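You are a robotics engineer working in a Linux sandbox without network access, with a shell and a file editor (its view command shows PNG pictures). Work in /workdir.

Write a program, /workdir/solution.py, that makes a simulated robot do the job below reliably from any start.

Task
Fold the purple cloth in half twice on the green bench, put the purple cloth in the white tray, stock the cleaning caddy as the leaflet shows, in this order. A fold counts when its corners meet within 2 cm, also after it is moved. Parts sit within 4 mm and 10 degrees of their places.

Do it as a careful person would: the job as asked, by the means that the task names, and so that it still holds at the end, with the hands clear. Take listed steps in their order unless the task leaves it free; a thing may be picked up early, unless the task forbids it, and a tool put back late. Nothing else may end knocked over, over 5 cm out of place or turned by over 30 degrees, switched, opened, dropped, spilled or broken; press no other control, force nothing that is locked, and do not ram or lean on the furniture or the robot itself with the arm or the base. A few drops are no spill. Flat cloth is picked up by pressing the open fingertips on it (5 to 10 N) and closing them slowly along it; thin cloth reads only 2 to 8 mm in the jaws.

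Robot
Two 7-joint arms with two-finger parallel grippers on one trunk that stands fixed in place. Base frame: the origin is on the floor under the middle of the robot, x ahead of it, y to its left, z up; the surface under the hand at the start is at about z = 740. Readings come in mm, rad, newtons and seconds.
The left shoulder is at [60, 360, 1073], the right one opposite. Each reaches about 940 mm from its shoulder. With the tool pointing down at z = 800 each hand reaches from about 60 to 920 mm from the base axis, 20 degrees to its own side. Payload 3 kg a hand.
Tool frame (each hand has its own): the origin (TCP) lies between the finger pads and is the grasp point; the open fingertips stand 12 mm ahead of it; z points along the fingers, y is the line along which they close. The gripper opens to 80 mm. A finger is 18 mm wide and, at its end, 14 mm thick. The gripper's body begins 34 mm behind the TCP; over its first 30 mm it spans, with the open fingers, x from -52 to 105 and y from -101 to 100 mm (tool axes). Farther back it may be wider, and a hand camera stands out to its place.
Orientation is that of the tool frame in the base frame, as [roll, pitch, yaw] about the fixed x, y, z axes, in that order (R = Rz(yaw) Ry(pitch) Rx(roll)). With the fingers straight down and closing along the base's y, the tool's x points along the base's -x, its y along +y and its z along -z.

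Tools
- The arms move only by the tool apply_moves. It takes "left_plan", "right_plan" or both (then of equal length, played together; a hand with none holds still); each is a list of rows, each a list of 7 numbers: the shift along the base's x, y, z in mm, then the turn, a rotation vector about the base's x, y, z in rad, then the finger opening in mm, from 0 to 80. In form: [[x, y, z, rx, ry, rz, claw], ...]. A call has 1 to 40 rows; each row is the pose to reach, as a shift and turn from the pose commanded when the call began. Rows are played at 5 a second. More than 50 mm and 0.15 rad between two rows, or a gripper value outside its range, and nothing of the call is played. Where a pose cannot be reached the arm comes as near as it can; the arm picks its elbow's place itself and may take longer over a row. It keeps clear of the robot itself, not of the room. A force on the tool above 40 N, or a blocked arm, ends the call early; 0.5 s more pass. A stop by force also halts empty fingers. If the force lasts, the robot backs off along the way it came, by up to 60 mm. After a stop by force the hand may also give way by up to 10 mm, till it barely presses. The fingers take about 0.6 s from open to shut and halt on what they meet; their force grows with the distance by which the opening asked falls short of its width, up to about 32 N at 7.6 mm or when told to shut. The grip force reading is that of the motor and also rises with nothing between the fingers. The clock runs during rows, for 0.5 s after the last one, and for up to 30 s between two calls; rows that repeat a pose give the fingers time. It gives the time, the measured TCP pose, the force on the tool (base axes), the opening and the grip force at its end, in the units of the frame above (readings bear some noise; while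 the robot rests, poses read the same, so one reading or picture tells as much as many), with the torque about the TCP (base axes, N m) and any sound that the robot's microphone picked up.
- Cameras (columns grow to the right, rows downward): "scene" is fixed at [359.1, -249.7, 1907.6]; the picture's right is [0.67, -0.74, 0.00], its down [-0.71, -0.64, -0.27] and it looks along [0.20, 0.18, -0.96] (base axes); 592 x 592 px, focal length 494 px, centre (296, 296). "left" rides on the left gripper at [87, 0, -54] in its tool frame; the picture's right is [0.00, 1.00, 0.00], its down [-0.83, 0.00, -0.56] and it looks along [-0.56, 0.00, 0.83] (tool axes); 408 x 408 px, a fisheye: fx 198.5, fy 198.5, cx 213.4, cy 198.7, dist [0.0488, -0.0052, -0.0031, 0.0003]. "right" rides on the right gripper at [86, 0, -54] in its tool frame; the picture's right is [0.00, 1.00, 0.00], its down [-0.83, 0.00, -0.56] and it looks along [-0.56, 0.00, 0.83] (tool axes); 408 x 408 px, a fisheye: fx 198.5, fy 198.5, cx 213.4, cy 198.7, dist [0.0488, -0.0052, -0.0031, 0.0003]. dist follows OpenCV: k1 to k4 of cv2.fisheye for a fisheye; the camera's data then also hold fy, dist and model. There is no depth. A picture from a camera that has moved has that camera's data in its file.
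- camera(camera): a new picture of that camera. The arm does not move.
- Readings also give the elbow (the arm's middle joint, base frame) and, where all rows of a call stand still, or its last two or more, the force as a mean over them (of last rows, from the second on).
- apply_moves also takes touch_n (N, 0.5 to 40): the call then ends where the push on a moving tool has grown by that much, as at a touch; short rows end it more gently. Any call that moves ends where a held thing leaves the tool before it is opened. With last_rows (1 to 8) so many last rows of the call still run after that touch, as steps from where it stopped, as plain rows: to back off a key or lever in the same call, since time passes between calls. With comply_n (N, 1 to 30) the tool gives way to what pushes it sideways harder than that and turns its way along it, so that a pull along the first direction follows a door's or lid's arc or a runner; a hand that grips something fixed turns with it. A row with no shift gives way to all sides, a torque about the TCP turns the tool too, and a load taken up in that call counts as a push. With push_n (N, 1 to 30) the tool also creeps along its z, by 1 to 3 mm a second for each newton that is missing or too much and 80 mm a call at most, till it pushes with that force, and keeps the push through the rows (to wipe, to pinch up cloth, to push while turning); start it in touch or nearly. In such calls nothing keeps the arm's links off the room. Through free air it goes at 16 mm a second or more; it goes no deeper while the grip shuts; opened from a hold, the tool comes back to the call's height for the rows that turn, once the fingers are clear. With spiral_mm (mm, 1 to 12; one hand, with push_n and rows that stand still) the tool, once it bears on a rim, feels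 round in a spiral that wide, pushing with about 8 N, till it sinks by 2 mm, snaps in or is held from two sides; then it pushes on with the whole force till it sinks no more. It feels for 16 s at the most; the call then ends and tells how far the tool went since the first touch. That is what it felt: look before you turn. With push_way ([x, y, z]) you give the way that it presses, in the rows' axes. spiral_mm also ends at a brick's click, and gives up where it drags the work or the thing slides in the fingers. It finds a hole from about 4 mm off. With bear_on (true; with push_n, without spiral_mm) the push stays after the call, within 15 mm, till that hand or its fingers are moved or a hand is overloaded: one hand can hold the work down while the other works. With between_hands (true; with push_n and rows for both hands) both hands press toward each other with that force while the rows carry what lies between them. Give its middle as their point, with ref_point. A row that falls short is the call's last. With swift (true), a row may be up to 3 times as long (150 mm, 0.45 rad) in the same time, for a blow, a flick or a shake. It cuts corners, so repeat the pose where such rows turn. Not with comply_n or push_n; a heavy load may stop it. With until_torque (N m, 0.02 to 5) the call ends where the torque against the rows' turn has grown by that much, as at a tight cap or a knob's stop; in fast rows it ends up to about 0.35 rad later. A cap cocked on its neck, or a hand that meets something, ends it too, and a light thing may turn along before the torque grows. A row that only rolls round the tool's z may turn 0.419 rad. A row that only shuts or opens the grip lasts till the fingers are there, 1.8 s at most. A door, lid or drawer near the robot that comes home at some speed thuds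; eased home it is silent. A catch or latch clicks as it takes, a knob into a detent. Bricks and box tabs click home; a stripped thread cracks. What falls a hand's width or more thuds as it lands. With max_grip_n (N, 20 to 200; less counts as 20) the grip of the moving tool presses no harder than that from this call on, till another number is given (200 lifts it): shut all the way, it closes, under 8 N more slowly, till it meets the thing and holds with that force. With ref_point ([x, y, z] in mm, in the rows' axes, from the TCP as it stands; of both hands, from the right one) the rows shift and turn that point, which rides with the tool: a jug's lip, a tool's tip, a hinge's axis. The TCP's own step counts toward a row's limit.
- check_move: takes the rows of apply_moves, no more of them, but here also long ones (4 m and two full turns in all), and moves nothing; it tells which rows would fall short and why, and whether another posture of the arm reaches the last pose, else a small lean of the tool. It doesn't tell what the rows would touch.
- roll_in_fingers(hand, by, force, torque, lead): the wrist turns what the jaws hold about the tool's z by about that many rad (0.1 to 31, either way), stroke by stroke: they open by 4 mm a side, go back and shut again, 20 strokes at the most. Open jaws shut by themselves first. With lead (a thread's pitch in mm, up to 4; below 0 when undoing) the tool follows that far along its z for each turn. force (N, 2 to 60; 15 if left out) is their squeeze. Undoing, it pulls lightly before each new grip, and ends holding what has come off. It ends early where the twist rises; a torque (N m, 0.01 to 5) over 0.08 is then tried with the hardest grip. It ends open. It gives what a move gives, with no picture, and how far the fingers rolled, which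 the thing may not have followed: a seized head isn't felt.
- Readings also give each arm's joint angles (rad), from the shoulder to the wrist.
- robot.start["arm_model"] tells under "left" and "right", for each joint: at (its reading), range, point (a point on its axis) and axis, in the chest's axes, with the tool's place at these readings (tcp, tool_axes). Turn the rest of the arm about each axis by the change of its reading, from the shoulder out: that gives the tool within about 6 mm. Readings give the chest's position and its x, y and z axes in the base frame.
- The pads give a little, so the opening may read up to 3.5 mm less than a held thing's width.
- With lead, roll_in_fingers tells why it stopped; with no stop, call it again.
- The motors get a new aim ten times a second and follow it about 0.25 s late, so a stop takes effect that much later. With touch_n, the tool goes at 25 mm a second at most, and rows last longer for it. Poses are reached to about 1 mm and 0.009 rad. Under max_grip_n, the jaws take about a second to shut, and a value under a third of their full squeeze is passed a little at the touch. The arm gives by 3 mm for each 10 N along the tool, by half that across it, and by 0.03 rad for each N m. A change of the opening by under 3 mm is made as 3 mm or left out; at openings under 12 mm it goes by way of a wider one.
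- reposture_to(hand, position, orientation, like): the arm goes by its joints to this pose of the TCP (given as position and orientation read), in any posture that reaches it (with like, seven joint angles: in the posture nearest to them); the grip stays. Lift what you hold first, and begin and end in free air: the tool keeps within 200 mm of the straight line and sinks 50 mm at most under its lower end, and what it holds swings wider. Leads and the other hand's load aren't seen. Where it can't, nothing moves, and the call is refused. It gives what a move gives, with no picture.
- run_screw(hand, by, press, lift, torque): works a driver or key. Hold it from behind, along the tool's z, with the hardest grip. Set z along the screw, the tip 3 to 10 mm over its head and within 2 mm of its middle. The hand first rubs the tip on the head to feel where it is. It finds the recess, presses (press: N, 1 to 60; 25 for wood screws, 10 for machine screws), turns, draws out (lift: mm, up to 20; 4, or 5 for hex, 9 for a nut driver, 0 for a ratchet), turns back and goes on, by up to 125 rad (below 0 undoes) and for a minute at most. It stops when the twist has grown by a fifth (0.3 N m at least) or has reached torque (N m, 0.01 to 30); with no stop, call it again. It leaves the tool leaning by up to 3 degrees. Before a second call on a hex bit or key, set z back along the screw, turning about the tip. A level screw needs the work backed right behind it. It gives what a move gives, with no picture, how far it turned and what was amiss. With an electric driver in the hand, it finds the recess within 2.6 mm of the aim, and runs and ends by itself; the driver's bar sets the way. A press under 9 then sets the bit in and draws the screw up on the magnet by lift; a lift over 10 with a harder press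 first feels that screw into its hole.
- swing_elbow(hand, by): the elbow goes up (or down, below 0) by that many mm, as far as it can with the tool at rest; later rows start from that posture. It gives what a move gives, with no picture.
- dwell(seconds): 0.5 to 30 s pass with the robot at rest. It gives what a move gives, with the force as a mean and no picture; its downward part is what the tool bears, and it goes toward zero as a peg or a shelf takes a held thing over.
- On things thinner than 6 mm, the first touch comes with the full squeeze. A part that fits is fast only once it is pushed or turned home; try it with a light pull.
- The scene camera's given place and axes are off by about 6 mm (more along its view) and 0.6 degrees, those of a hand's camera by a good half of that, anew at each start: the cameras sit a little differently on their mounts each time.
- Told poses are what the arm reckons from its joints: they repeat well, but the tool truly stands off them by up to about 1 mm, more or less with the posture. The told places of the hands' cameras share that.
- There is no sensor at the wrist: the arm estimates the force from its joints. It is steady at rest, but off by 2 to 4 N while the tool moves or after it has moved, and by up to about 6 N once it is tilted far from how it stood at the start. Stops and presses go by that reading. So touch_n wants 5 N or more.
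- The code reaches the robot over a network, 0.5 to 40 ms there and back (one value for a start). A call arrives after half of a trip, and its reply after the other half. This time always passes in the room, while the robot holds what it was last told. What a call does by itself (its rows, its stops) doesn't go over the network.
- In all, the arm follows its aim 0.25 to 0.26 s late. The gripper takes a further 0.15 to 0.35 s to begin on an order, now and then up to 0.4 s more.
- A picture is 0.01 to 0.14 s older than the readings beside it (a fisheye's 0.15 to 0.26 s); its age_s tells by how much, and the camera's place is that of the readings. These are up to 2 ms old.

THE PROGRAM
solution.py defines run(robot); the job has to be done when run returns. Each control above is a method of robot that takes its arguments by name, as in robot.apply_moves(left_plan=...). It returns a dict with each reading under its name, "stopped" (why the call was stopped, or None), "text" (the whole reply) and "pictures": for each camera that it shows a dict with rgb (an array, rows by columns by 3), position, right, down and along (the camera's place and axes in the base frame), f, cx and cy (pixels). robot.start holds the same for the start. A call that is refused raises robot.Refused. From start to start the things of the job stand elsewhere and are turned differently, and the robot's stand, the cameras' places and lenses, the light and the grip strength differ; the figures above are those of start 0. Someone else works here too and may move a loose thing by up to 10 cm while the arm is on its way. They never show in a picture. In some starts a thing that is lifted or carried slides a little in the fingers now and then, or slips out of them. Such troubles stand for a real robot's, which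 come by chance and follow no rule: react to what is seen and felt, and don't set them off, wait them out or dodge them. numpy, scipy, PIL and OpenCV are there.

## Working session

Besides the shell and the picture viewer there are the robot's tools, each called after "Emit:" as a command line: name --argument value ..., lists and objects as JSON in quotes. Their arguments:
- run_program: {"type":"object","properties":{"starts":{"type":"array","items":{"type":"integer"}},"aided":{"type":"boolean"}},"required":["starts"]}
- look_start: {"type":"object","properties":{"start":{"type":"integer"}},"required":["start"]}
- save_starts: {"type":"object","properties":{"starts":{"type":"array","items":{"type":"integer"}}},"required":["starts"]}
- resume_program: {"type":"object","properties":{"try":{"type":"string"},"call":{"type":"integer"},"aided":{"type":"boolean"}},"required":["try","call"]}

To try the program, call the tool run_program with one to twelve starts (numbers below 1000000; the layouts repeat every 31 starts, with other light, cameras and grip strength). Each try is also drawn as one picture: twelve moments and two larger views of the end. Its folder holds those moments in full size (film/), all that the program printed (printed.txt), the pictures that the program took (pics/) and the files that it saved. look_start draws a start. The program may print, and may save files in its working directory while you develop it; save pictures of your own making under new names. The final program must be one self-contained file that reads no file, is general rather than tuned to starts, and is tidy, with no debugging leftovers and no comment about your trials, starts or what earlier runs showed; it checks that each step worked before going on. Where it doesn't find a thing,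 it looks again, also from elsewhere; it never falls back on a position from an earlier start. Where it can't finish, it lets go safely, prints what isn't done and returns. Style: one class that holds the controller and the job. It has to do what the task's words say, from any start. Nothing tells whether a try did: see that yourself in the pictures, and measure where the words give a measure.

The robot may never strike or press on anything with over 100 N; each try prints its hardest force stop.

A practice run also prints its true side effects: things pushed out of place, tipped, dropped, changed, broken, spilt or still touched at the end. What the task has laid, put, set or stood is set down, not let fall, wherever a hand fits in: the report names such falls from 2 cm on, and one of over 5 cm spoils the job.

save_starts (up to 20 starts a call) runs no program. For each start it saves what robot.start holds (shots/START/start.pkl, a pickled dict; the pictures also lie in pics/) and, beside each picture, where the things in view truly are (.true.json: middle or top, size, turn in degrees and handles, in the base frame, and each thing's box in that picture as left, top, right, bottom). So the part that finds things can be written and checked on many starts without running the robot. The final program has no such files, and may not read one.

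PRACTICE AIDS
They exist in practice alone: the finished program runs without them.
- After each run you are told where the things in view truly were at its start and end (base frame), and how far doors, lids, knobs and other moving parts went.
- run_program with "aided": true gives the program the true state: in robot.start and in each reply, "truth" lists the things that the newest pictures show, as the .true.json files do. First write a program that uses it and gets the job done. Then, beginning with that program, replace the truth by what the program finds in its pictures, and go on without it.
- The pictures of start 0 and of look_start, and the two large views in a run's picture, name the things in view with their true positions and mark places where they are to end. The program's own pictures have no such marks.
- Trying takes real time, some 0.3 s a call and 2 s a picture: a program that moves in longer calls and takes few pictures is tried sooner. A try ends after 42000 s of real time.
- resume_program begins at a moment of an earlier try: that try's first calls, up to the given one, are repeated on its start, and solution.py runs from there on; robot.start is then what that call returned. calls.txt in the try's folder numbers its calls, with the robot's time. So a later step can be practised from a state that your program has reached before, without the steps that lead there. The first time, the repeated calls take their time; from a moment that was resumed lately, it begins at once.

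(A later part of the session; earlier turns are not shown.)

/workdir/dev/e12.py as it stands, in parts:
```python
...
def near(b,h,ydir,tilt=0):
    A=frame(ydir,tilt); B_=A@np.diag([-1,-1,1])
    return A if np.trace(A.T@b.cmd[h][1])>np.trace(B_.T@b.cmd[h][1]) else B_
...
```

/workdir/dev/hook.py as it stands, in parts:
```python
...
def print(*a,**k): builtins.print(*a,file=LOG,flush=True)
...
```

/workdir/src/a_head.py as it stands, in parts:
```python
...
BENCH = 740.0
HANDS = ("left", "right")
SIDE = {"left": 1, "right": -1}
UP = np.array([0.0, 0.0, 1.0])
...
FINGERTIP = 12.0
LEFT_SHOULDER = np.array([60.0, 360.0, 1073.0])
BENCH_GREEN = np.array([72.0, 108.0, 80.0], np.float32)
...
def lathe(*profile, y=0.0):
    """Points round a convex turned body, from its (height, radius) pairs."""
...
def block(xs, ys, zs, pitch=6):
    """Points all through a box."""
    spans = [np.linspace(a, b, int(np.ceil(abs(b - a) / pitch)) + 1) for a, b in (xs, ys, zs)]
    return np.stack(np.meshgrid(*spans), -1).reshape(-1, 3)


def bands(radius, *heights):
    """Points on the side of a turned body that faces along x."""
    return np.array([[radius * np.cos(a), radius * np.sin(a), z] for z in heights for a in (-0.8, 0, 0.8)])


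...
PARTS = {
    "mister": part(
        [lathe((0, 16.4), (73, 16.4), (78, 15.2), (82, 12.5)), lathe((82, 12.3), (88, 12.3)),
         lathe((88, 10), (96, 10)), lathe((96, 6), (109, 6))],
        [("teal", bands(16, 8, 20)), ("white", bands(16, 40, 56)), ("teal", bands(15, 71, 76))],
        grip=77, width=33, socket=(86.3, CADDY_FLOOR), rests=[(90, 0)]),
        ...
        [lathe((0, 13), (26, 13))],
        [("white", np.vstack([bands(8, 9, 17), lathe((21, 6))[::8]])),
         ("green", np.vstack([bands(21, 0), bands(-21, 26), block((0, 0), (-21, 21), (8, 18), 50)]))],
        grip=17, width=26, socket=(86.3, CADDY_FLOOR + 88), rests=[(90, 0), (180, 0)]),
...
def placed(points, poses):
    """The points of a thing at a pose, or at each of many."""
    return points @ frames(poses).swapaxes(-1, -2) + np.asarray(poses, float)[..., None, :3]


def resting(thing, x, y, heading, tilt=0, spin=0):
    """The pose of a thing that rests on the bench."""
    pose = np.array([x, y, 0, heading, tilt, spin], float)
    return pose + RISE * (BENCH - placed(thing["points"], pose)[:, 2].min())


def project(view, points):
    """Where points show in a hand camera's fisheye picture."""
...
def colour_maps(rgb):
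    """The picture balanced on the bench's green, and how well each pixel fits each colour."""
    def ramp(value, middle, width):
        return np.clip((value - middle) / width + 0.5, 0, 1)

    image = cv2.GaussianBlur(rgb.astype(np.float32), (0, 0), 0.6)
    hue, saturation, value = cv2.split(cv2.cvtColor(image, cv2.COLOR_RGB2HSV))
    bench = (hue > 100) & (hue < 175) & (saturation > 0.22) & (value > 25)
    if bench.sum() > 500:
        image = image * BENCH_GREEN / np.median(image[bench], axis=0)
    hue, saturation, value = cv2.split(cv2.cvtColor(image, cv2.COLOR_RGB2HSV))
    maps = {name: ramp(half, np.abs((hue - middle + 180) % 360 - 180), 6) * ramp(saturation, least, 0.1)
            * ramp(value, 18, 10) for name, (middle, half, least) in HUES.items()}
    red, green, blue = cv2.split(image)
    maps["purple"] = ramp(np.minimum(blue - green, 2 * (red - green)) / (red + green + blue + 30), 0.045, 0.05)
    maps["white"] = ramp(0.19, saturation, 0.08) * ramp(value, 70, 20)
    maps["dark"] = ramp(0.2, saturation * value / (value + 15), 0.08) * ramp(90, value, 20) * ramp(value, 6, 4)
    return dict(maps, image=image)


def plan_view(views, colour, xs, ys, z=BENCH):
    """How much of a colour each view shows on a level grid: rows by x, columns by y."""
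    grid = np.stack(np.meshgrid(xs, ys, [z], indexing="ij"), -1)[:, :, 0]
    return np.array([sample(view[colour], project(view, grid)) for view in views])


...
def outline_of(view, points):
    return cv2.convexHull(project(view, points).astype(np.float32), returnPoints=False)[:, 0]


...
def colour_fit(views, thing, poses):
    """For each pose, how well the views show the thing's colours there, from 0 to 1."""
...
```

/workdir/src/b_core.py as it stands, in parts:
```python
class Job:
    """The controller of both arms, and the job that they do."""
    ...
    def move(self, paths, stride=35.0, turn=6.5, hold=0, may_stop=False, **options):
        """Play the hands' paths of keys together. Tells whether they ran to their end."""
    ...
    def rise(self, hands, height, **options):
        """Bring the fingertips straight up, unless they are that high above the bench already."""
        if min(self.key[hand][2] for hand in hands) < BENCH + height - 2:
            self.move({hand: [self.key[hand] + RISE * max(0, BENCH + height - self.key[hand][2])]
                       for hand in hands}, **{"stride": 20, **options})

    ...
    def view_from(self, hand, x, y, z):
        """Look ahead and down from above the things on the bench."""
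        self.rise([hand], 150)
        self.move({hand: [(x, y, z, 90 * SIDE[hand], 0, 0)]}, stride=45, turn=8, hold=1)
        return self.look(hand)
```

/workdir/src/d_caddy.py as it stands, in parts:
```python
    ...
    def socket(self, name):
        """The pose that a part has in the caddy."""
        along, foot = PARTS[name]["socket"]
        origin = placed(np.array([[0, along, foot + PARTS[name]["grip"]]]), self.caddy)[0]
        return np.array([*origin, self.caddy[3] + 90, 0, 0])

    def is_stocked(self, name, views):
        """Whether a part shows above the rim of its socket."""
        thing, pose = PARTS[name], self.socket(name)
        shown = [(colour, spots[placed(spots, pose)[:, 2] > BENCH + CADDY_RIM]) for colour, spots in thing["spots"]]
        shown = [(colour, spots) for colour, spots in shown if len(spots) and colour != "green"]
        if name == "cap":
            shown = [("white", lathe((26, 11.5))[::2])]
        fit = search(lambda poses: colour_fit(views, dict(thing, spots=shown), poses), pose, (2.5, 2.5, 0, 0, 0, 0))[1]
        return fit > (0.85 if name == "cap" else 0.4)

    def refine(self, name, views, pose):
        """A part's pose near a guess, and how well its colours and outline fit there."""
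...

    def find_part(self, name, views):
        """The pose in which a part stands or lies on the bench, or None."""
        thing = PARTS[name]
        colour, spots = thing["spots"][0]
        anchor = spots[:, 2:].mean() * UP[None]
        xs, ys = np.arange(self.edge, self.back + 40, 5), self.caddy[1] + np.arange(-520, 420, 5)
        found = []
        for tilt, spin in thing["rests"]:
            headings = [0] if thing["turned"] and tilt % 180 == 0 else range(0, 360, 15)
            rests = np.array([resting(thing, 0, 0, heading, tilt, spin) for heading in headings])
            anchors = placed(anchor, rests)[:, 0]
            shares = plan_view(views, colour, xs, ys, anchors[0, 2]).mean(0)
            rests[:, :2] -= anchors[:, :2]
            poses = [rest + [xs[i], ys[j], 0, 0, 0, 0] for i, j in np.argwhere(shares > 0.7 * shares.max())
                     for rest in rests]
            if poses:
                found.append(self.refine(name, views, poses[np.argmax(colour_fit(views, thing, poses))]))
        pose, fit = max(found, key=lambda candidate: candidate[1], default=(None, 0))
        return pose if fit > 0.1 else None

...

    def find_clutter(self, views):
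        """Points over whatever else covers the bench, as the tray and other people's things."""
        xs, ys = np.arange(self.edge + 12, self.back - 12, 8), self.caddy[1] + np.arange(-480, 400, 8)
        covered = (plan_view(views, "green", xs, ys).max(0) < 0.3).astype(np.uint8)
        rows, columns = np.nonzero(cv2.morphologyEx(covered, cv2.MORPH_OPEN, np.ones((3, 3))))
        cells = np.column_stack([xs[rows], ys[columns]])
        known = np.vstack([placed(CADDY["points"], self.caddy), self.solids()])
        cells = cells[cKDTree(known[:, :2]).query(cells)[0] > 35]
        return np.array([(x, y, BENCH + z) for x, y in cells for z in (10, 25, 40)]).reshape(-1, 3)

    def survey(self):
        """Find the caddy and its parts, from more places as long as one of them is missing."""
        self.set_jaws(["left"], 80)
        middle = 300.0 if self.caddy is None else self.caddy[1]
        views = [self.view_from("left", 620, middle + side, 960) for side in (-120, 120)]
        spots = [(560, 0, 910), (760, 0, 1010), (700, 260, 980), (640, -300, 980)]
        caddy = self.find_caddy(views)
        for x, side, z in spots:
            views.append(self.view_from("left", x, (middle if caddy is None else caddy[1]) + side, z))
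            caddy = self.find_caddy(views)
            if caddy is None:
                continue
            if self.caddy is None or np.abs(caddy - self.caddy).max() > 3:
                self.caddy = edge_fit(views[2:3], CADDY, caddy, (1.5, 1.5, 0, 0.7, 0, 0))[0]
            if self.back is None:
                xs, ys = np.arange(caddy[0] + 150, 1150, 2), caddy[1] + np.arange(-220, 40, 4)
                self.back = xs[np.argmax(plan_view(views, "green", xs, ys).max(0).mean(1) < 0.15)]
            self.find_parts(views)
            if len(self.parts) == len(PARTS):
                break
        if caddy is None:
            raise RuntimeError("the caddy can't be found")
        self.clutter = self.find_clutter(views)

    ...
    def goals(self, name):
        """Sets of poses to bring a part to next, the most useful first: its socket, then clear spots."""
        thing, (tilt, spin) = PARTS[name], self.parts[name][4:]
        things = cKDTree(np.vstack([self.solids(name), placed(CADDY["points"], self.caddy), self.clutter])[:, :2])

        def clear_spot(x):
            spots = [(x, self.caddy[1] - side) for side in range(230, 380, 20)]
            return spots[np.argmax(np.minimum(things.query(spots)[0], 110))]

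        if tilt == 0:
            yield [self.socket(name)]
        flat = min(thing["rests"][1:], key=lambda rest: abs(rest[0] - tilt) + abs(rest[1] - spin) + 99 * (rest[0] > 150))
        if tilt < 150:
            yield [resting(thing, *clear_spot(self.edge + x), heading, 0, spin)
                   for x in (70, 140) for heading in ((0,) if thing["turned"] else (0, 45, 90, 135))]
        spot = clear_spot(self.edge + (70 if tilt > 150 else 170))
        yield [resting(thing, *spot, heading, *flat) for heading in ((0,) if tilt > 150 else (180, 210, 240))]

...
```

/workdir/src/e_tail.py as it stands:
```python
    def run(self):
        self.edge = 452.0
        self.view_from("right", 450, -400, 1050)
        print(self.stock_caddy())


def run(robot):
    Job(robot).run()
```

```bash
        """Bring a part to its socket or, if it has fallen over, one step nearer to standing."""
        width = 12 if self.parts[name][5] == 90 else PARTS[name]["width"]
        room = self.gauge(name, width + 20)
        plan = next(filter(None, (self.plan_transfer(name, goals, room) for goals in self.goals(name))), None)
        if plan is None:
            raise RuntimeError(f"no way to grip the {name}")
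        pose, take, goal, put, approach, carry = plan
        take, origin = self.take(name, pose, take, approach, width)
        try:
            self.move({"left": [take + RISE * (carry[0][2] - take[2])]}, stride=20)
            self.move({"left": carry[1:]}, stride=25)
            if np.allclose(goal[:3], self.socket(name)[:3]):
                if name == "cap":
                    self.clicked = False
                self.insert(name, goal, put, origin)
                self.clicked |= "snap" in self.reading["text"]
                if name == "cap" and not self.clicked and self.holding(width):
                    self.press_cap()
            else:
                self.set_down(put)
        except RuntimeError:
            self.set_jaws(["left"], 0)
            if self.holding(width):
                self.move({"left": carry[::-1]}, stride=25)
                self.set_down(take)
            raise
        finally:
            self.set_jaws(["left"], width + 16)

    def tap_cap(self):
        """Click home a cap that sits loose on the mister, with the shut fingertips."""
        top = np.array([*self.socket("cap")[:2], BENCH + CADDY_FLOOR + 114, 90, 0, 0])
        self.move({"left": [top + RISE * 40]})
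        self.set_jaws(["left"], 0)
        self.move({"left": [top - RISE * 3]}, stride=4, touch_n=6, may_stop=True)
        self.clicked |= "snap" in self.reading["text"]
        self.press_cap()
        self.clicked |= abs(self.key["left"][2] - top[2]) < 1.2

    def stock_caddy(self):
        """Stock the parts in the leaflet's order. Returns those that aren't in their places."""
        tries = dict.fromkeys(PARTS, 0)
        while True:
            self.survey()
            left = [name for name in PARTS if name not in self.stocked or name == "cap" and not self.clicked]
            doable = [name for name in left if name in self.parts and tries[name] < 9
                      and (name != "cap" or "mister" in self.stocked)]
            if not doable:
                return left
            tries[doable[0]] += 1
            try:
                if doable[0] in self.stocked:
                    self.tap_cap()
                else:
                    self.transfer(doable[0])
            except RuntimeError as trouble:
                print(f"Looking again, as {trouble}.")
            self.rise(["left"], 150, may_stop=True)

E
cat > src/e_tail.py <<'E'
    def run(self):
        self.edge = 452.0
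        self.view_from("right", 450, -400, 1050)
        print(self.stock_caddy())


def run(robot):
    Job(robot).run()
E
cat > dev/hook.py <<'E'

# ---- development only
import pickle, traceback, time, builtins, os
np.set_printoptions(precision=1,suppress=True,linewidth=250)
LOG=open('log.txt','w')
def print(*a,**k): builtins.print(*a,file=LOG,flush=True)
NAMES={'mister':'teal mister','cap':'white mister cap','blower':'red dust blower','brush':'yellow lens brush','swab tube':'blue swab tube','squeegee':'orange squeegee','caddy':'cleaning caddy','cloth':'purple cloth','tray':'tray'}
class Spy:
    def __init__(s,r): s.r=r; s.start=r.start; s.Refused=r.Refused; s.T={}; s.n=0; s.note(r.start); s.seen={}; s.pics=[]; s.where=''; s.last=r.start; s.inhand=None
    def note(s,st):
        t=st.get('truth') or []; t=t.get('things',[]) if isinstance(t,dict) else t
        s.fresh={x['name']:x for x in t}; s.T.update(s.fresh)
    def __getattr__(s,n):
        f=getattr(s.r,n)
        def g(**k):
            st=f(**k); s.n+=1
            if n=='check_move':
                if 'every row' not in st['text']: print('   check',st['text'][10:130].replace('\n',' '))
                return st
            s.note(st)
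            if n!='camera': s.last=st
            ex=[l for l in st['text'].split('\n') if not l.startswith(('left_','right_','time','chest','left joints','right joints','truth'))]
            if n=='camera':
                c=k['camera']; s.pics.append(dict(call=s.n,cam=c,where=s.where,pic={a:b for a,b in st['pictures'][c].items()},read={a:b for a,b in s.last.items() if a not in('pictures','text','truth','arm_model')},truth=dict(s.T),fresh=list(s.fresh)))
            elif ex or st['stopped']:
                hs=[h for h in HANDS if h+'_plan' in k] or HANDS
                print('   #%d t%.0f'%(s.n,st['time']),[e.replace('the force on the tool changed by as much as was asked','TOUCH').split('; the commanded')[0][:130] for e in ex],*[(h[0],st[h+'_position'],st[h+'_force'],st[h+'_finger_gap']) for h in hs])
            for nm,x in s.fresh.items():
                if nm in NAMES.values() and ('centre' in x or 'top' in x):
                    c=np.array(x.get('centre',x.get('top'))); cloth=nm=='purple cloth'
                    if nm in s.seen and np.linalg.norm(c-s.seen[nm])>5 and (s.where.split(':')[-1] not in nm or not s.where) and (not cloth or min(s.last[h+'_position'][2] for h in HANDS)>850 and min(s.last[h+'_finger_gap'] for h in HANDS)>20): print('   MOVED #%d'%s.n,s.where,nm,s.seen[nm],'->',c,x.get('tilt'))
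                    s.seen[nm]=c
            part=s.where.split(':')[-1]
            if part in PARTS and NAMES[part] in s.fresh and n=='apply_moves' and k['left_plan'][-1][6]==0 and st['left_finger_gap']>3:
                R=Rotation.from_euler('xyz',st['left_orientation']).as_matrix(); v=(np.array(s.T[NAMES[part]]['centre'])-st['left_position'])@R
                if s.inhand is not None and np.linalg.norm(v-s.inhand)>2.2: print('   SLID #%d'%s.n,part,s.inhand,v,s.T[NAMES[part]]['tilt'])
                s.inhand=v
            elif n=='apply_moves': s.inhand=None
            return st
        return g
    def tr(s,name):
        x=s.T.get(NAMES[name])
        if not x: return None
        if name=='cloth': return np.array(x['own_corners']).astype(int).tolist(),x['top_z'],x['lies_open']
        if name=='tray': return x['top'],x['yaw']
        return [int(v) for v in x['centre']],x['yaw'],x['tilt']
def short(v):
    if isinstance(v,dict): return '{..}' if 'image' in v else {k:short(x) for k,x in v.items()}
    if isinstance(v,(list,tuple)): return '['+' '.join(str(short(x)) for x in v)+']'
    if isinstance(v,(float,np.floating)): return round(float(v),2)
    return str(v) if isinstance(v,np.ndarray) else v
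def middle(n,pose):
    z=PARTS[n]['points'][:,2]; return placed(np.array([[0,0,(z.min()+z.max())/2]]),pose)[0]
def brief(self,name,part,r):
    spy=self.robot
    if name=='survey':
        o='caddy %s back %s clutter %d stocked %d'%(self.caddy[[0,1,3]],self.back,len(self.clutter),len(self.stocked))
        for n in PARTS:
            t=spy.T.get(NAMES[n])
            if n not in self.parts: o+=' | MISSING %s %s'%(n,spy.tr(n))
            elif t:
                e=middle(n,self.parts[n])-t['centre']
                if np.linalg.norm(e)>4.5 or self.parts[n][4] or t['tilt']>5: o+=' | %s%s %s err %s true %s'%('WRONG ' if np.linalg.norm(e)>8 or abs(self.parts[n][4]-t['tilt'])>12 else '',n,self.parts[n][3:],e,spy.tr(n))
        return o
    if name=='plan_transfer': return r and 'take %s put %s carry z %s'%(r[1],r[3],[int(k[2]) for k in r[5]])
    if name=='take': return short(r[1])
    return short(r)
def trace(name):
    f=getattr(Job,name)
    def g(self,*a,**k):
        spy=self.robot; old=spy.where; part=a[0] if a and isinstance(a[0],str) and a[0] in NAMES else None
        spy.where=name+(':'+part if part else ':cap' if 'cap' in name else '') if not (old and name.startswith('find')) else old
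        try: r=f(self,*a,**k)
        finally: spy.where=old
        who=part or ('tray' if name=='find_tray' else 'cloth' if name in CLOTHY else None)
        print('#%d t%.0f'%(spy.n,self.reading['time']),name,part or '',brief(self,name,part,r),*(['| true',spy.tr(who)] if who else []),*(['jaws',self.jaws('left'),self.jaws('right')] if name=='take' or name in CLOTHY else []))
        return r
    setattr(Job,name,g)
CLOTHY=[n for n in dir(Job) if any(w in n for w in ('cloth','fold','tail','hem','drape','lay','carry','slide'))]
for n in ['survey','plan_transfer','take','held_foot','transfer','mount_error','find_tray','find_edge','tap_cap','inspect']+CLOTHY:
    if hasattr(Job,n): trace(n)
def run(robot):
    spy=Spy(robot); job=Job(spy); t0=time.time()
    try: MAIN(job)
    except Exception: print(traceback.format_exc())
    print('END t%.0f real %.0f'%(job.reading['time'],time.time()-t0),{n:spy.tr(n) for n in NAMES})
    pickle.dump(spy.pics,open('pics.pkl','wb'))
E
cat > dev/build.sh <<'E'
#!/bin/bash
# build.sh [dev "main code" [extra.py]]
cd /workdir; cat src/[a-e]_*.py > dev/job.py
if [ "$1" = dev ]; then (cat dev/job.py; cat dev/hook.py; [ -n "$3" ] && cat $3; echo "def MAIN(job):"; echo "    ${2:-job.run()}") > solution.py; else cp dev/job.py solution.py; fi
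python -c "import ast;ast.parse(open('solution.py').read())"
E
bash dev/build.sh dev
cat > dev/t12.py <<'E'
import sys,pickle,time; sys.path.insert(0,'/workdir/dev')
from job import *; from truth import *
np.set_printoptions(precision=1,suppress=True,linewidth=190)
P=pickle.load(open('runs/035_start0/pics.pkl','rb'))
class R:
    Refused=KeyError
    def __init__(s,st): s.start=st
    def camera(s,camera): return {'pictures':{camera:s.pic}}
    def check_move(s,**k): return {'text':'every row is in reach'}
r=R(start(0)); j=Job(r); j.edge=452; V=[]
for p in P[1:4]:
    r.pic=p['pic']; j.reading=p['read']; V.append(j.look('left'))
print(j.mount); t=time.time(); j.caddy=j.find_caddy(V); print(j.caddy,time.time()-t); j.back=897
j.find_parts(V); print(j.parts,j.stocked,time.time()-t); j.clutter=j.find_clutter(V); print(len(j.clutter),j.clutter[:,1].min(),np.unique((j.clutter[:,1]//40)*40))
j.key['left']=np.array([560,288,910,90,0,0.])
for n in PARTS:
    t=time.time(); room=j.gauge(n,PARTS[n]['width']+20); pl=j.plan_transfer(n,next(j.goals(n)),room); print(n,pl[1],pl[3],[int(k[2]) for k in pl[4]],[int(k[2]) for k in pl[5]],round(time.time()-t,1)); j.parts[n]=j.socket(n)
for n in PARTS:
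  for rest in PARTS[n]['rests'][1:]:
    for h in (0,150):
        j.parts={m:j.socket(m) for m in list(PARTS)[:list(PARTS).index(n)]}; j.parts[n]=resting(PARTS[n],700,250,h,*rest); t=time.time()
        room=j.gauge(n,PARTS[n]['width']+20); pl=next(filter(None,(j.plan_transfer(n,g,room) for g in j.goals(n))),None)
        print(n,rest,h,pl and (pl[1],pl[2],pl[3]),round(time.time()-t,1))
E
python dev/t12.py
```

```text
{'left': array([-1.7, -0.8, -1.7])}
[546.6 288.3 740.   -0.2   0.    0. ] 1.111344337463379
{'mister': array([755.3, 319.8, 817. ,   0. ,   0. ,   0. ]), 'blower': array([659.7, 393.8, 837. ,   0. ,   0. ,   0. ]), 'brush': array([720.8, 375.1, 812. ,   0. ,   0. ,   0. ]), 'swab tube': array([673.3, 146.2, 806. ,   0. ,   0. ,   0. ]), 'squeegee': array([724.6, 232.4, 786. , 126.4,   0. ,   0. ]), 'cap': array([755.2, 521.9, 753. , 131.1,  90. ,   0. ])} set() 7.259423494338989
6762 -191.72983017751017 [-200. -160. -120.  -80.  -40.    0.   40.   80.  520.  560.  600.  640.  680.]
mister [755.3 319.8 805.   82.5   0.    0. ] [547.  374.6 813.   82.5   0.    0. ] [910, 910, 888, 867, 867, 867] [860, 860, 860, 860, 860] 0.8Traceback (most recent call last):
  File "/workdir/dev/t12.py", line 17, in <module>
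    t=time.time(); room=j.gauge(n,PARTS[n]['width']+20); pl=j.plan_transfer(n,next(j.goals(n)),room); print(n,pl[1],pl[3],[int(k[2]) for k in pl[4]],[int(k[2]) for k in pl[5]],round(time.time()-t,1)); j.parts[n]=j.socket(n)
                                                                                                              ~~^^^
TypeError: 'NoneType' object is not subscriptable
```

```bash
cd /workdir && cat > dev/t13.py <<'E'
exec(open('/workdir/dev/t12.py').read().split("print(j.mount)")[0])
out=np.vstack([np.hstack([np.clip(v['image'],0,255)[::-1,::-1] for v in V]),np.hstack([np.dstack([v['white'],v['white']+0.4*v['green'],v['white']])[::-1,::-1]*255 for v in V]).clip(0,255)])
cv2.imwrite('view/a.png',out[...,::-1].astype(np.uint8))
E
python dev/t13.py
```

```text
(no output)
```

View /workdir/view/a.png

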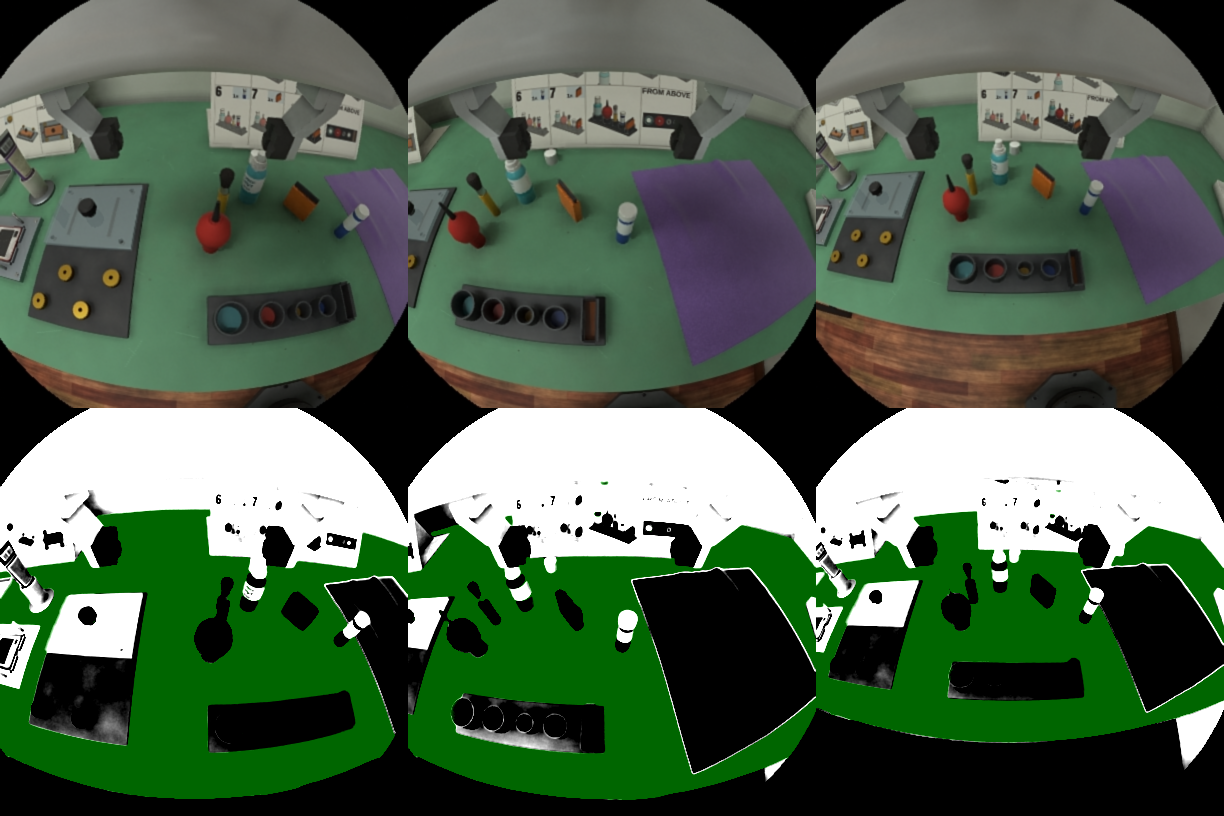

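```bash
cd /workdir && python - <<'E'
def rep(p,a,b,c=1):
    s=open(p).read(); assert a in s,(p,a); open(p,'w').write(s.replace(a,b) if c==0 else s.replace(a,b,c))
A,B,D='src/a_head.py','src/b_core.py','src/d_caddy.py'
rep(A,'''        [("white", np.vstack([bands(8, 9, 17), lathe((21, 6))[::8]])),
         ("green", np.vstack([bands(21, 0), bands(-21, 26), block((0, 0), (-21, 21), (8, 18), 50)]))],''',
'''        [("white", np.vstack([bands(8, 9, 17), lathe((21, 6))[::8]])), ("coloured", bands(22, 0)),
         *[("coloured", block((0, 0), (y, y), (8, 18), 10)) for y in (-21, 21)]],''')
rep(A,'''    maps["dark"] =''','''    maps["coloured"] = 1 - maps["white"]
    maps["dark"] =''')
rep(A,'LEFT_SHOULDER = np.array([60.0, 360.0, 1073.0])','SHOULDER = {hand: np.array([60.0, 360.0 * SIDE[hand], 1073.0]) for hand in HANDS}')
rep(D,'LEFT_SHOULDER','SHOULDER["left"]')
rep(B,'''        self.rise([hand], 150)
        self.move({hand: [(x, y, z, 90 * SIDE[hand], 0, 0)]}, stride=45, turn=8, hold=1)
''','''        reach = np.array([x, y]) - SHOULDER[hand][:2]
        x, y = SHOULDER[hand][:2] + reach * min(1, 760 / np.linalg.norm(reach))
        self.rise([hand], 150)
        self.move({hand: [(x, y, z, 90 * SIDE[hand], 0, 0)]}, stride=45, turn=8, hold=1)
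''')
rep(D,'colour != "green"','colour != "coloured"')
s=open(D).read()
a=s.index('    def find_part(self'); b=s.index('    def find_clutter')
s=s[:a]+'''    def find_part(self, name, views, rests, near=None):
        """The pose in which a part stands or lies, near a place or anywhere on the bench; or None."""
        thing = PARTS[name]
        colour, spots = thing["spots"][0]
        xs, ys = np.arange(self.edge, self.back + 10, 5), self.caddy[1] + np.arange(-520, 420, 5)
        if near is not None:
            xs, ys = [middle + np.arange(-15, 16, 3) for middle in near[:2]]
        found = []
        for tilt, spin in rests:
            headings = [0] if thing["turned"] and tilt % 180 == 0 else range(0, 360, 15)
            poses = np.array([resting(thing, 0, 0, heading, tilt, spin) for heading in headings])
            anchors = placed(np.median(spots[:, 2]) * UP[None], poses)[:, 0]
            shares = plan_view(views, colour, xs, ys, anchors[0, 2]).mean(0)
            poses[:, :2] -= anchors[:, :2]
            poses = [pose + [xs[i], ys[j], 0, 0, 0, 0] for i, j in np.argwhere(shares > 0.45 * shares.max())
                     for pose in poses]
            if poses:
                found.append(self.refine(name, views, poses[np.argmax(colour_fit(views, thing, poses))]))
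        pose, fit = max(found, key=lambda candidate: candidate[1], default=(None, 0))
        return pose if fit > 0.1 else None

    def masked(self, views):
        """The views without the white of the parts found so far, which could pass for the cap."""
        views = [dict(view, white=view["white"].copy()) for view in views]
        for view, (name, pose) in product(views, self.parts.items()):
            points = placed(PARTS[name]["points"], pose)
            outline = project(view, points[outline_of(view, points)]).round().astype(np.int32)
            if name != "cap":
                cv2.fillConvexPoly(view["white"], outline, 0)
        return [dict(view, coloured=1 - view["white"]) for view in views]

    def find_parts(self, views):
        self.parts, self.stocked = {}, set()
        for name in sorted(PARTS, key=lambda name: name == "cap"):
            if (name != "cap" or "mister" in self.stocked) and self.is_stocked(name, views):
                self.stocked.add(name)
                pose = self.socket(name)
            elif name == "cap":
                pose = self.find_part(name, self.masked(views), [(0, 0)])
            else:
                pose = self.find_part(name, views, PARTS[name]["rests"])
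            if pose is not None:
                self.parts[name] = pose

    def inspect(self, name):
        """Take a closer look at how a part lies."""
        x, y = self.parts[name][:2]
        views = [self.view_from("left", min(x + ahead, self.back - 80), y + side, BENCH + 150)
                 for ahead, side in ((40, -90), (-20, 0), (40, 90))]
        self.parts[name] = self.refine(name, views, self.parts[name])[0]

'''+s[b:]
open(D,'w').write(s)
rep(D,'''        views = [self.view_from("left", 620, middle + side, 960) for side in (-120, 120)]
        spots = [(560, 0, 910), (760, 0, 1010), (700, 260, 980), (640, -300, 980)]
''','''        views = [self.view_from("left", x, middle + side, 970) for x, side in ((640, -130), (770, 0), (640, 130))]
        spots = [(560, 0, 910), (760, 220, 990), (760, -220, 990), (600, -380, 990)]
''')
rep(D,'views[2:3]','views[3:4]')
rep(D,'''        width = 12 if self.parts''','''        if name == "cap" or self.parts[name][4]:
            self.inspect(name)
        width = 12 if self.parts''')
E
bash dev/build.sh dev; python dev/t12.py
```

```text
{'left': array([-1.7, -0.8, -1.7])}
[546.6 288.3 740.   -0.2   0.    0. ] 1.066802978515625
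{'mister': array([755.3, 319.8, 817. ,   0. ,   0. ,   0. ]), 'blower': array([659.7, 393.8, 837. ,   0. ,   0. ,   0. ]), 'brush': array([720.8, 375.1, 812. ,   0. ,   0. ,   0. ]), 'swab tube': array([673.3, 146.2, 806. ,   0. ,   0. ,   0. ]), 'squeegee': array([724.6, 232.4, 786. , 126.4,   0. ,   0. ]), 'cap': array([853.6, 287.1, 757. ,   0. ,   0. ,   0. ])} set() 6.177483797073364
6936 -191.72983017751017 [-200. -160. -120.  -80.  -40.    0.   40.   80.  520.  560.  600.  640.  680.]
mister [755.3 319.8 805.   82.5   0.    0. ] [547.  374.6 813.   82.5   0.    0. ] [910, 910, 888, 867, 867, 867] [860, 860, 860, 860, 860] 0.7
cap [856.1 287.1 745.3  90.    0.  -12. ] [549.5 374.6 841.3  90.    0.  -12. ] [910, 910, 852, 795, 795, 795] [820, 820, 825, 881, 881] 0.4
blower [659.7 393.8 825.  135.    0.    0. ] [546.8 321.5 833.  135.    0.    0. ] [910, 910, 892, 875, 875, 875] [880, 880, 880, 880, 880] 0.6
brush [721.1 377.6 800.3  -7.5   0.   12. ] [546.9 278.2 808.3  -7.5   0.   12. ] [910, 910, 886, 862, 862, 862] [860, 860, 860, 860, 860] 0.8
swab tube [674.3 148.5 794.3 157.5   0.  -12. ] [547.4 238.3 802.3 157.5   0.  -12. ] [910, 910, 877, 844, 844, 844] [840, 840, 840, 842, 842] 0.7
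squeegee [724.6 232.4 774.   36.4   0.    0. ] [546.3 193.9 782.  179.8   0.    0. ] [910, 910, 867, 824, 824, 824] [820, 820, 820, 822, 822] 0.1
mister (90, 0) 0 None 0.0
mister (90, 0) 150 (array([ 707.6,  245.6,  748.6, -120. ,    0. ,   47. ]), array([522. ,  58.3, 817. , 210. ,   0. ,   0. ]), array([514.9,  54.2, 808.2, -60. ,   0. , -43. ])) 0.1
cap (90, 0) 0 None 0.1
cap (90, 0) 150 None 0.1
cap (180, 0) 0 None 0.1
cap (180, 0) 150 None 0.1
blower (79, 0) 0 (array([693.1, 250. , 762.3,  90. ,   0. ,  35. ]), array([522. ,  58.3, 837. ,   0. ,   0. ,   0. ]), array([530.3,  58.3, 828.4,  90. ,   0. , -44. ])) 0.1
blower (79, 0) 150 (array([ 706. ,  246.6,  762.3, -120. ,    0. ,   35. ]), array([522. ,  58.3, 837. , 210. ,   0. ,   0. ]), array([514.8,  54.1, 828.4, -60. ,   0. , -44. ])) 0.1
blower (108, 0) 0 None 0.1
blower (108, 0) 150 None 0.1
brush (89, 0) 0 None 0.1
brush (89, 0) 150 None 0.1
swab tube (90, 0) 0 None 0.1
swab tube (90, 0) 150 None 0.1
squeegee (90, 0) 0 None 0.1
squeegee (90, 0) 150 None 0.1
squeegee (90, 90) 0 None 0.1
squeegee (90, 90) 150 None 0.1
```

```bash
cd /workdir && sed -i "s/^for n in PARTS:\n  for rest//" dev/t12.py && python - <<'E'
s=open('/workdir/dev/t12.py').read()
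s=s.replace("j.key['left']=np","j.clutter=j.clutter[j.clutter[:,1]>400]\nj.key['left']=np").replace("pl and (pl[1],pl[2],pl[3])","*(pl[1:4] if pl else [None])")
open('/workdir/dev/t12.py','w').write(s)
E
python dev/t12.py | tail -18
```

```text
mister (90, 0) 0 [700.  250.  744.4  90.    0.    0. ] [622.   58.3 756.4 240.   90.    0. ] [622.   58.3 744.4 -30.    0.    0. ] 0.0
mister (90, 0) 150 [ 707.6  245.6  748.6 -120.     0.    47. ] [522.   58.3 817.  195.    0.    0. ] [514.1  56.2 808.2 -75.    0.  -43. ] 0.1
cap (90, 0) 0 [700. 250. 742.  90.   0.   0.] [622.   58.3 753.  240.   90.    0. ] [622.   58.3 742.  -30.    0.    0. ] 0.0
cap (90, 0) 150 [700. 250. 742.  60.   0.   0.] [622.   58.3 753.  360.  -90.    0. ] [622.   58.3 742.   90.    0.    0. ] 0.0
cap (180, 0) 0 [694.7 243.  748.6 142.5   0.   47. ] [522.   58.3 753.    0.   90.    0. ] [530.2  58.3 748.1  90.    0.  -43. ] 0.1
cap (180, 0) 150 [694.7 243.  748.6 142.5   0.   47. ] [522.   58.3 753.    0.   90.    0. ] [530.2  58.3 748.1  90.    0.  -43. ] 0.1
blower (79, 0) 0 [693.1 250.  762.3  90.    0.   35. ] [522.   58.3 837.    0.    0.    0. ] [530.3  58.3 828.4  90.    0.  -44. ] 0.1
blower (79, 0) 150 [ 706.   246.6  762.3 -120.     0.    35. ] [522.   58.3 837.  195.    0.    0. ] [513.9  56.1 828.4 -75.    0.  -44. ] 0.1
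blower (108, 0) 0 [700. 250. 742.  90.   0.   0.] [622.   58.3 749.2 240.  108.    0. ] [622.   58.3 742.  -30.    0.    0. ] 0.0
blower (108, 0) 150 [700. 250. 742.  60.   0.   0.] [ 622.    58.3  749.2  360.  -108.     0. ] [622.   58.3 742.   90.    0.    0. ] 0.0
brush (89, 0) 0 [700. 250. 742.  90.   0.   0.] [622.   58.3 749.4 240.   89.    0. ] [622.   58.3 742.  -30.    0.    0. ] 0.0
brush (89, 0) 150 [700. 250. 742.  60.   0.   0.] [622.   58.3 749.4 360.  -89.    0. ] [622.   58.3 742.   90.    0.    0. ] 0.1
swab tube (90, 0) 0 [700. 250. 742.  90.   0.   0.] [622.   58.3 751.4 240.   90.    0. ] [622.   58.3 742.  -30.    0.    0. ] 0.1
swab tube (90, 0) 150 [700. 250. 742.  60.   0.   0.] [622.   58.3 751.4 360.  -90.    0. ] [622.   58.3 742.   90.    0.    0. ] 0.1
squeegee (90, 0) 0 [700. 250. 742.  90.   0.   0.] [622.   58.3 746.  240.   90.    0. ] [622.   58.3 742.  -30.    0.    0. ] 0.1
squeegee (90, 0) 150 [700. 250. 742.  60.   0.   0.] [622.   58.3 746.  360.  -90.    0. ] [622.   58.3 742.   90.    0.    0. ] 0.1
squeegee (90, 90) 0 [700. 250. 754.  90.   0.   0.] [622.   58.3 766.  240.   90.   90. ] [622.   58.3 754.  -30.    0.    0. ] 0.1
squeegee (90, 90) 150 [700. 250. 754.  60.   0.   0.] [622.   58.3 766.  360.  -90.   90. ] [622.   58.3 754.   90.    0.    0. ] 0.1
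```

```bash
cd /workdir && python - <<'E'
def rep(p,a,b,c=1):
    s=open(p).read(); assert a in s,(p,a); open(p,'w').write(s.replace(a,b,c))
D='src/d_caddy.py'
rep(D,'''        flat = min(thing["rests"][1:], key=lambda rest: abs(rest[0] - tilt) + abs(rest[1] - spin) + 99 * (rest[0] > 150))
''','')
rep(D,'''        yield [resting(thing, *spot, heading, *flat) for heading in ((0,) if tilt > 150 else (180, 210, 240))]''','''        yield [resting(thing, *spot, heading, thing["rests"][1][0], spin)
               for heading in ((0,) if tilt > 150 else (180, 210, 240))]''')
E
cat > dev/x2.py <<'E'
def X2(job):
    # the cloth still lies on the bench in these trials: count it as bench
    orig=Job.find_clutter
    def fc(self,views): return orig(self,[dict(v,green=np.maximum(v['green'],v['purple'])) for v in views])
    Job.find_clutter=fc
    job.run()
E
cat > dev/lg.sh <<'E'
#!/bin/bash
# lg.sh N pattern [width]: logs of run N
for d in /workdir/runs/$1_start*; do echo "== $(basename $d)"; grep -E "$2" $d/log.txt | sed 's/^\(END t[0-9]* real [0-9]*\).*/\1/' | cut -c1-${3:-260}; done
E
chmod +x dev/lg.sh; bash dev/build.sh dev "X2(job)" dev/x2.py
```

```text
(no output)
```

Emit:
run_program --starts '[2,3,5]' --aided true

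```text
start 2: the program ran to its end; ended at 795 s after 415 calls; force stops 1, the hardest at 40 N; side effects: none; picture: runs/038_start2/film.png
truly, at the start (base frame, mm): purple cloth middle [682.0, -87.0, 741.0], its own corners [[470.0, 51.0, 741.0], [541.0, -297.0, 741.0], [890.0, -221.0, 741.0], [821.0, 118.0, 741.0]], 100% lying open; green bench top [797.0, 283.0, 740.0], turned -90.0 degrees; tray top [660.0, -500.0, 744.0], turned -87.0 degrees; teal mister middle [761.0, 252.0, 794.0], turned -40.0 degrees; red dust blower middle [834.0, 154.0, 799.0], turned 138.0 degrees; yellow lens brush middle [678.0, 347.0, 792.0], turned -127.0 degrees; blue swab tube middle [734.0, 146.0, 781.0], turned 132.0 degrees; orange squeegee middle [645.0, 241.0, 771.0], turned -56.0 degrees; white mister cap middle [857.0, 247.0, 753.0], turned 111.0 degrees; cleaning caddy middle [547.0, 288.0, 757.0], turned -90.0 degrees; brass thumb nut middle [599.0, 538.0, 753.0], turned -90.0 degrees; white tray middle [660.0, -500.0, 755.0], turned -87.0 degrees; brass thumb nut middle [547.0, 578.0, 753.0], turned -90.0 degrees
truly, at the end (base frame, mm): purple cloth middle [682.0, -87.0, 741.0], its own corners [[475.0, 55.0, 741.0], [541.0, -297.0, 741.0], [891.0, -221.0, 741.0], [821.0, 118.0, 741.0]], 100% lying open; green bench top [797.0, 283.0, 740.0], turned -90.0 degrees; tray top [660.0, -500.0, 744.0], turned -87.0 degrees; teal mister middle [548.0, 373.0, 802.0], turned -180.0 degrees; red dust blower middle [548.0, 321.0, 807.0], turned 137.0 degrees; yellow lens brush middle [547.0, 276.0, 800.0], turned -159.0 degrees; blue swab tube middle [547.0, 234.0, 789.0], turned 132.0 degrees; orange squeegee middle [547.0, 193.0, 779.0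], turned -90.0 degrees; white mister cap middle [548.0, 373.0, 849.0], turned 111.0 degrees; white tray middle [660.0, -500.0, 755.0], turned -87.0 degrees

start 3: the program ran to its end; ended at 691 s after 439 calls; force stops 0; side effects: none; picture: runs/038_start3/film.png
truly, at the start (base frame, mm): purple cloth middle [707.0, -37.0, 741.0], its own corners [[501.0, 110.0, 741.0], [558.0, -240.0, 741.0], [910.0, -180.0, 741.0], [855.0, 162.0, 741.0]], 100% lying open; green bench top [797.0, 333.0, 740.0], turned -90.0 degrees; tray top [715.0, -407.0, 744.0], turned -95.0 degrees; teal mister middle [766.0, 326.0, 794.0], turned 3.0 degrees; red dust blower middle [738.0, 485.0, 799.0], turned 119.0 degrees; yellow lens brush middle [784.0, 264.0, 792.0], turned -76.0 degrees; blue swab tube middle [721.0, 352.0, 781.0], turned 5.0 degrees; orange squeegee middle [656.0, 240.0, 771.0], turned -82.0 degrees; white mister cap middle [806.0, 519.0, 753.0], turned 105.0 degrees; cleaning caddy middle [547.0, 338.0, 757.0], turned -90.0 degrees; brass thumb nut middle [599.0, 588.0, 753.0], turned -90.0 degrees; white tray middle [715.0, -407.0, 755.0], turned -95.0 degrees; brass thumb nut middle [547.0, 628.0, 753.0], turned -90.0 degrees
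truly, at the end (base frame, mm): purple cloth middle [707.0, -37.0, 741.0], its own corners [[501.0, 110.0, 741.0], [558.0, -240.0, 741.0], [910.0, -180.0, 741.0], [855.0, 162.0, 741.0]], 100% lying open; green bench top [797.0, 333.0, 740.0], turned -90.0 degrees; tray top [715.0, -407.0, 744.0], turned -95.0 degrees; teal mister middle [695.0, 315.0, 757.0], turned 99.0 degrees; red dust blower middle [547.0, 370.0, 807.0], turned 120.0 degrees; yellow lens brush middle [546.0, 325.0, 800.0], turned -76.0 degrees; blue swab tube middle [547.0, 285.0, 789.0], turned 8.0 degrees; orange squeegee middle [546.0, 243.0, 779.0], turned -90.0 degrees; white mister cap middle [806.0, 519.0, 753.0], turned 105.0 degrees; white tray middle [715.0, -407.0, 755.0], turned -95.0 degrees

start 5: the program ran to its end; ended at 809 s after 362 calls; force stops 0; side effects: none; picture: runs/038_start5/film.png
truly, at the start (base frame, mm): purple cloth middle [679.0, -25.0, 741.0], its own corners [[464.0, 107.0, 741.0], [544.0, -238.0, 741.0], [891.0, -153.0, 741.0], [812.0, 184.0, 741.0]], 100% lying open; green bench top [797.0, 333.0, 740.0], turned -90.0 degrees; tray top [649.0, -409.0, 744.0], turned -73.0 degrees; teal mister middle [812.0, 376.0, 794.0], turned 116.0 degrees; red dust blower middle [747.0, 444.0, 799.0], turned -160.0 degrees; yellow lens brush middle [652.0, 364.0, 792.0], turned -79.0 degrees; blue swab tube middle [767.0, 308.0, 781.0], turned -1.0 degrees; orange squeegee middle [626.0, 262.0, 771.0], turned -59.0 degrees; white mister cap middle [680.0, 203.0, 753.0], turned 125.0 degrees; white tray middle [649.0, -409.0, 755.0], turned -73.0 degrees; brass thumb nut middle [547.0, 708.0, 753.0], turned -90.0 degrees; brass thumb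 nut middle [547.0, 628.0, 753.0], turned -90.0 degrees; brass thumb nut middle [599.0, 668.0, 753.0], turned -90.0 degrees; brass thumb nut middle [599.0, 588.0, 753.0], turned -90.0 degrees; clamp rest middle [652.0, 648.0, 746.0], turned -90.0 degrees; red frame middle [637.0, 883.0, 756.0], turned 180.0 degrees
truly, at the end (base frame, mm): purple cloth middle [679.0, -25.0, 741.0], its own corners [[464.0, 107.0, 741.0], [544.0, -238.0, 741.0], [891.0, -153.0, 741.0], [812.0, 184.0, 741.0]], 100% lying open; green bench top [797.0, 333.0, 740.0], turned -90.0 degrees; tray top [649.0, -409.0, 744.0], turned -73.0 degrees; teal mister middle [549.0, 423.0, 802.0], turned 117.0 degrees; red dust blower middle [547.0, 370.0, 807.0], turned -160.0 degrees; yellow lens brush middle [548.0, 325.0, 800.0], turned -94.0 degrees; blue swab tube middle [548.0, 284.0, 789.0], turned 0.0 degrees; orange squeegee middle [626.0, 262.0, 771.0], turned -59.0 degrees; white mister cap middle [549.0, 423.0, 849.0], turned 126.0 degrees; white tray middle [649.0, -409.0, 755.0], turned -73.0 degrees
```

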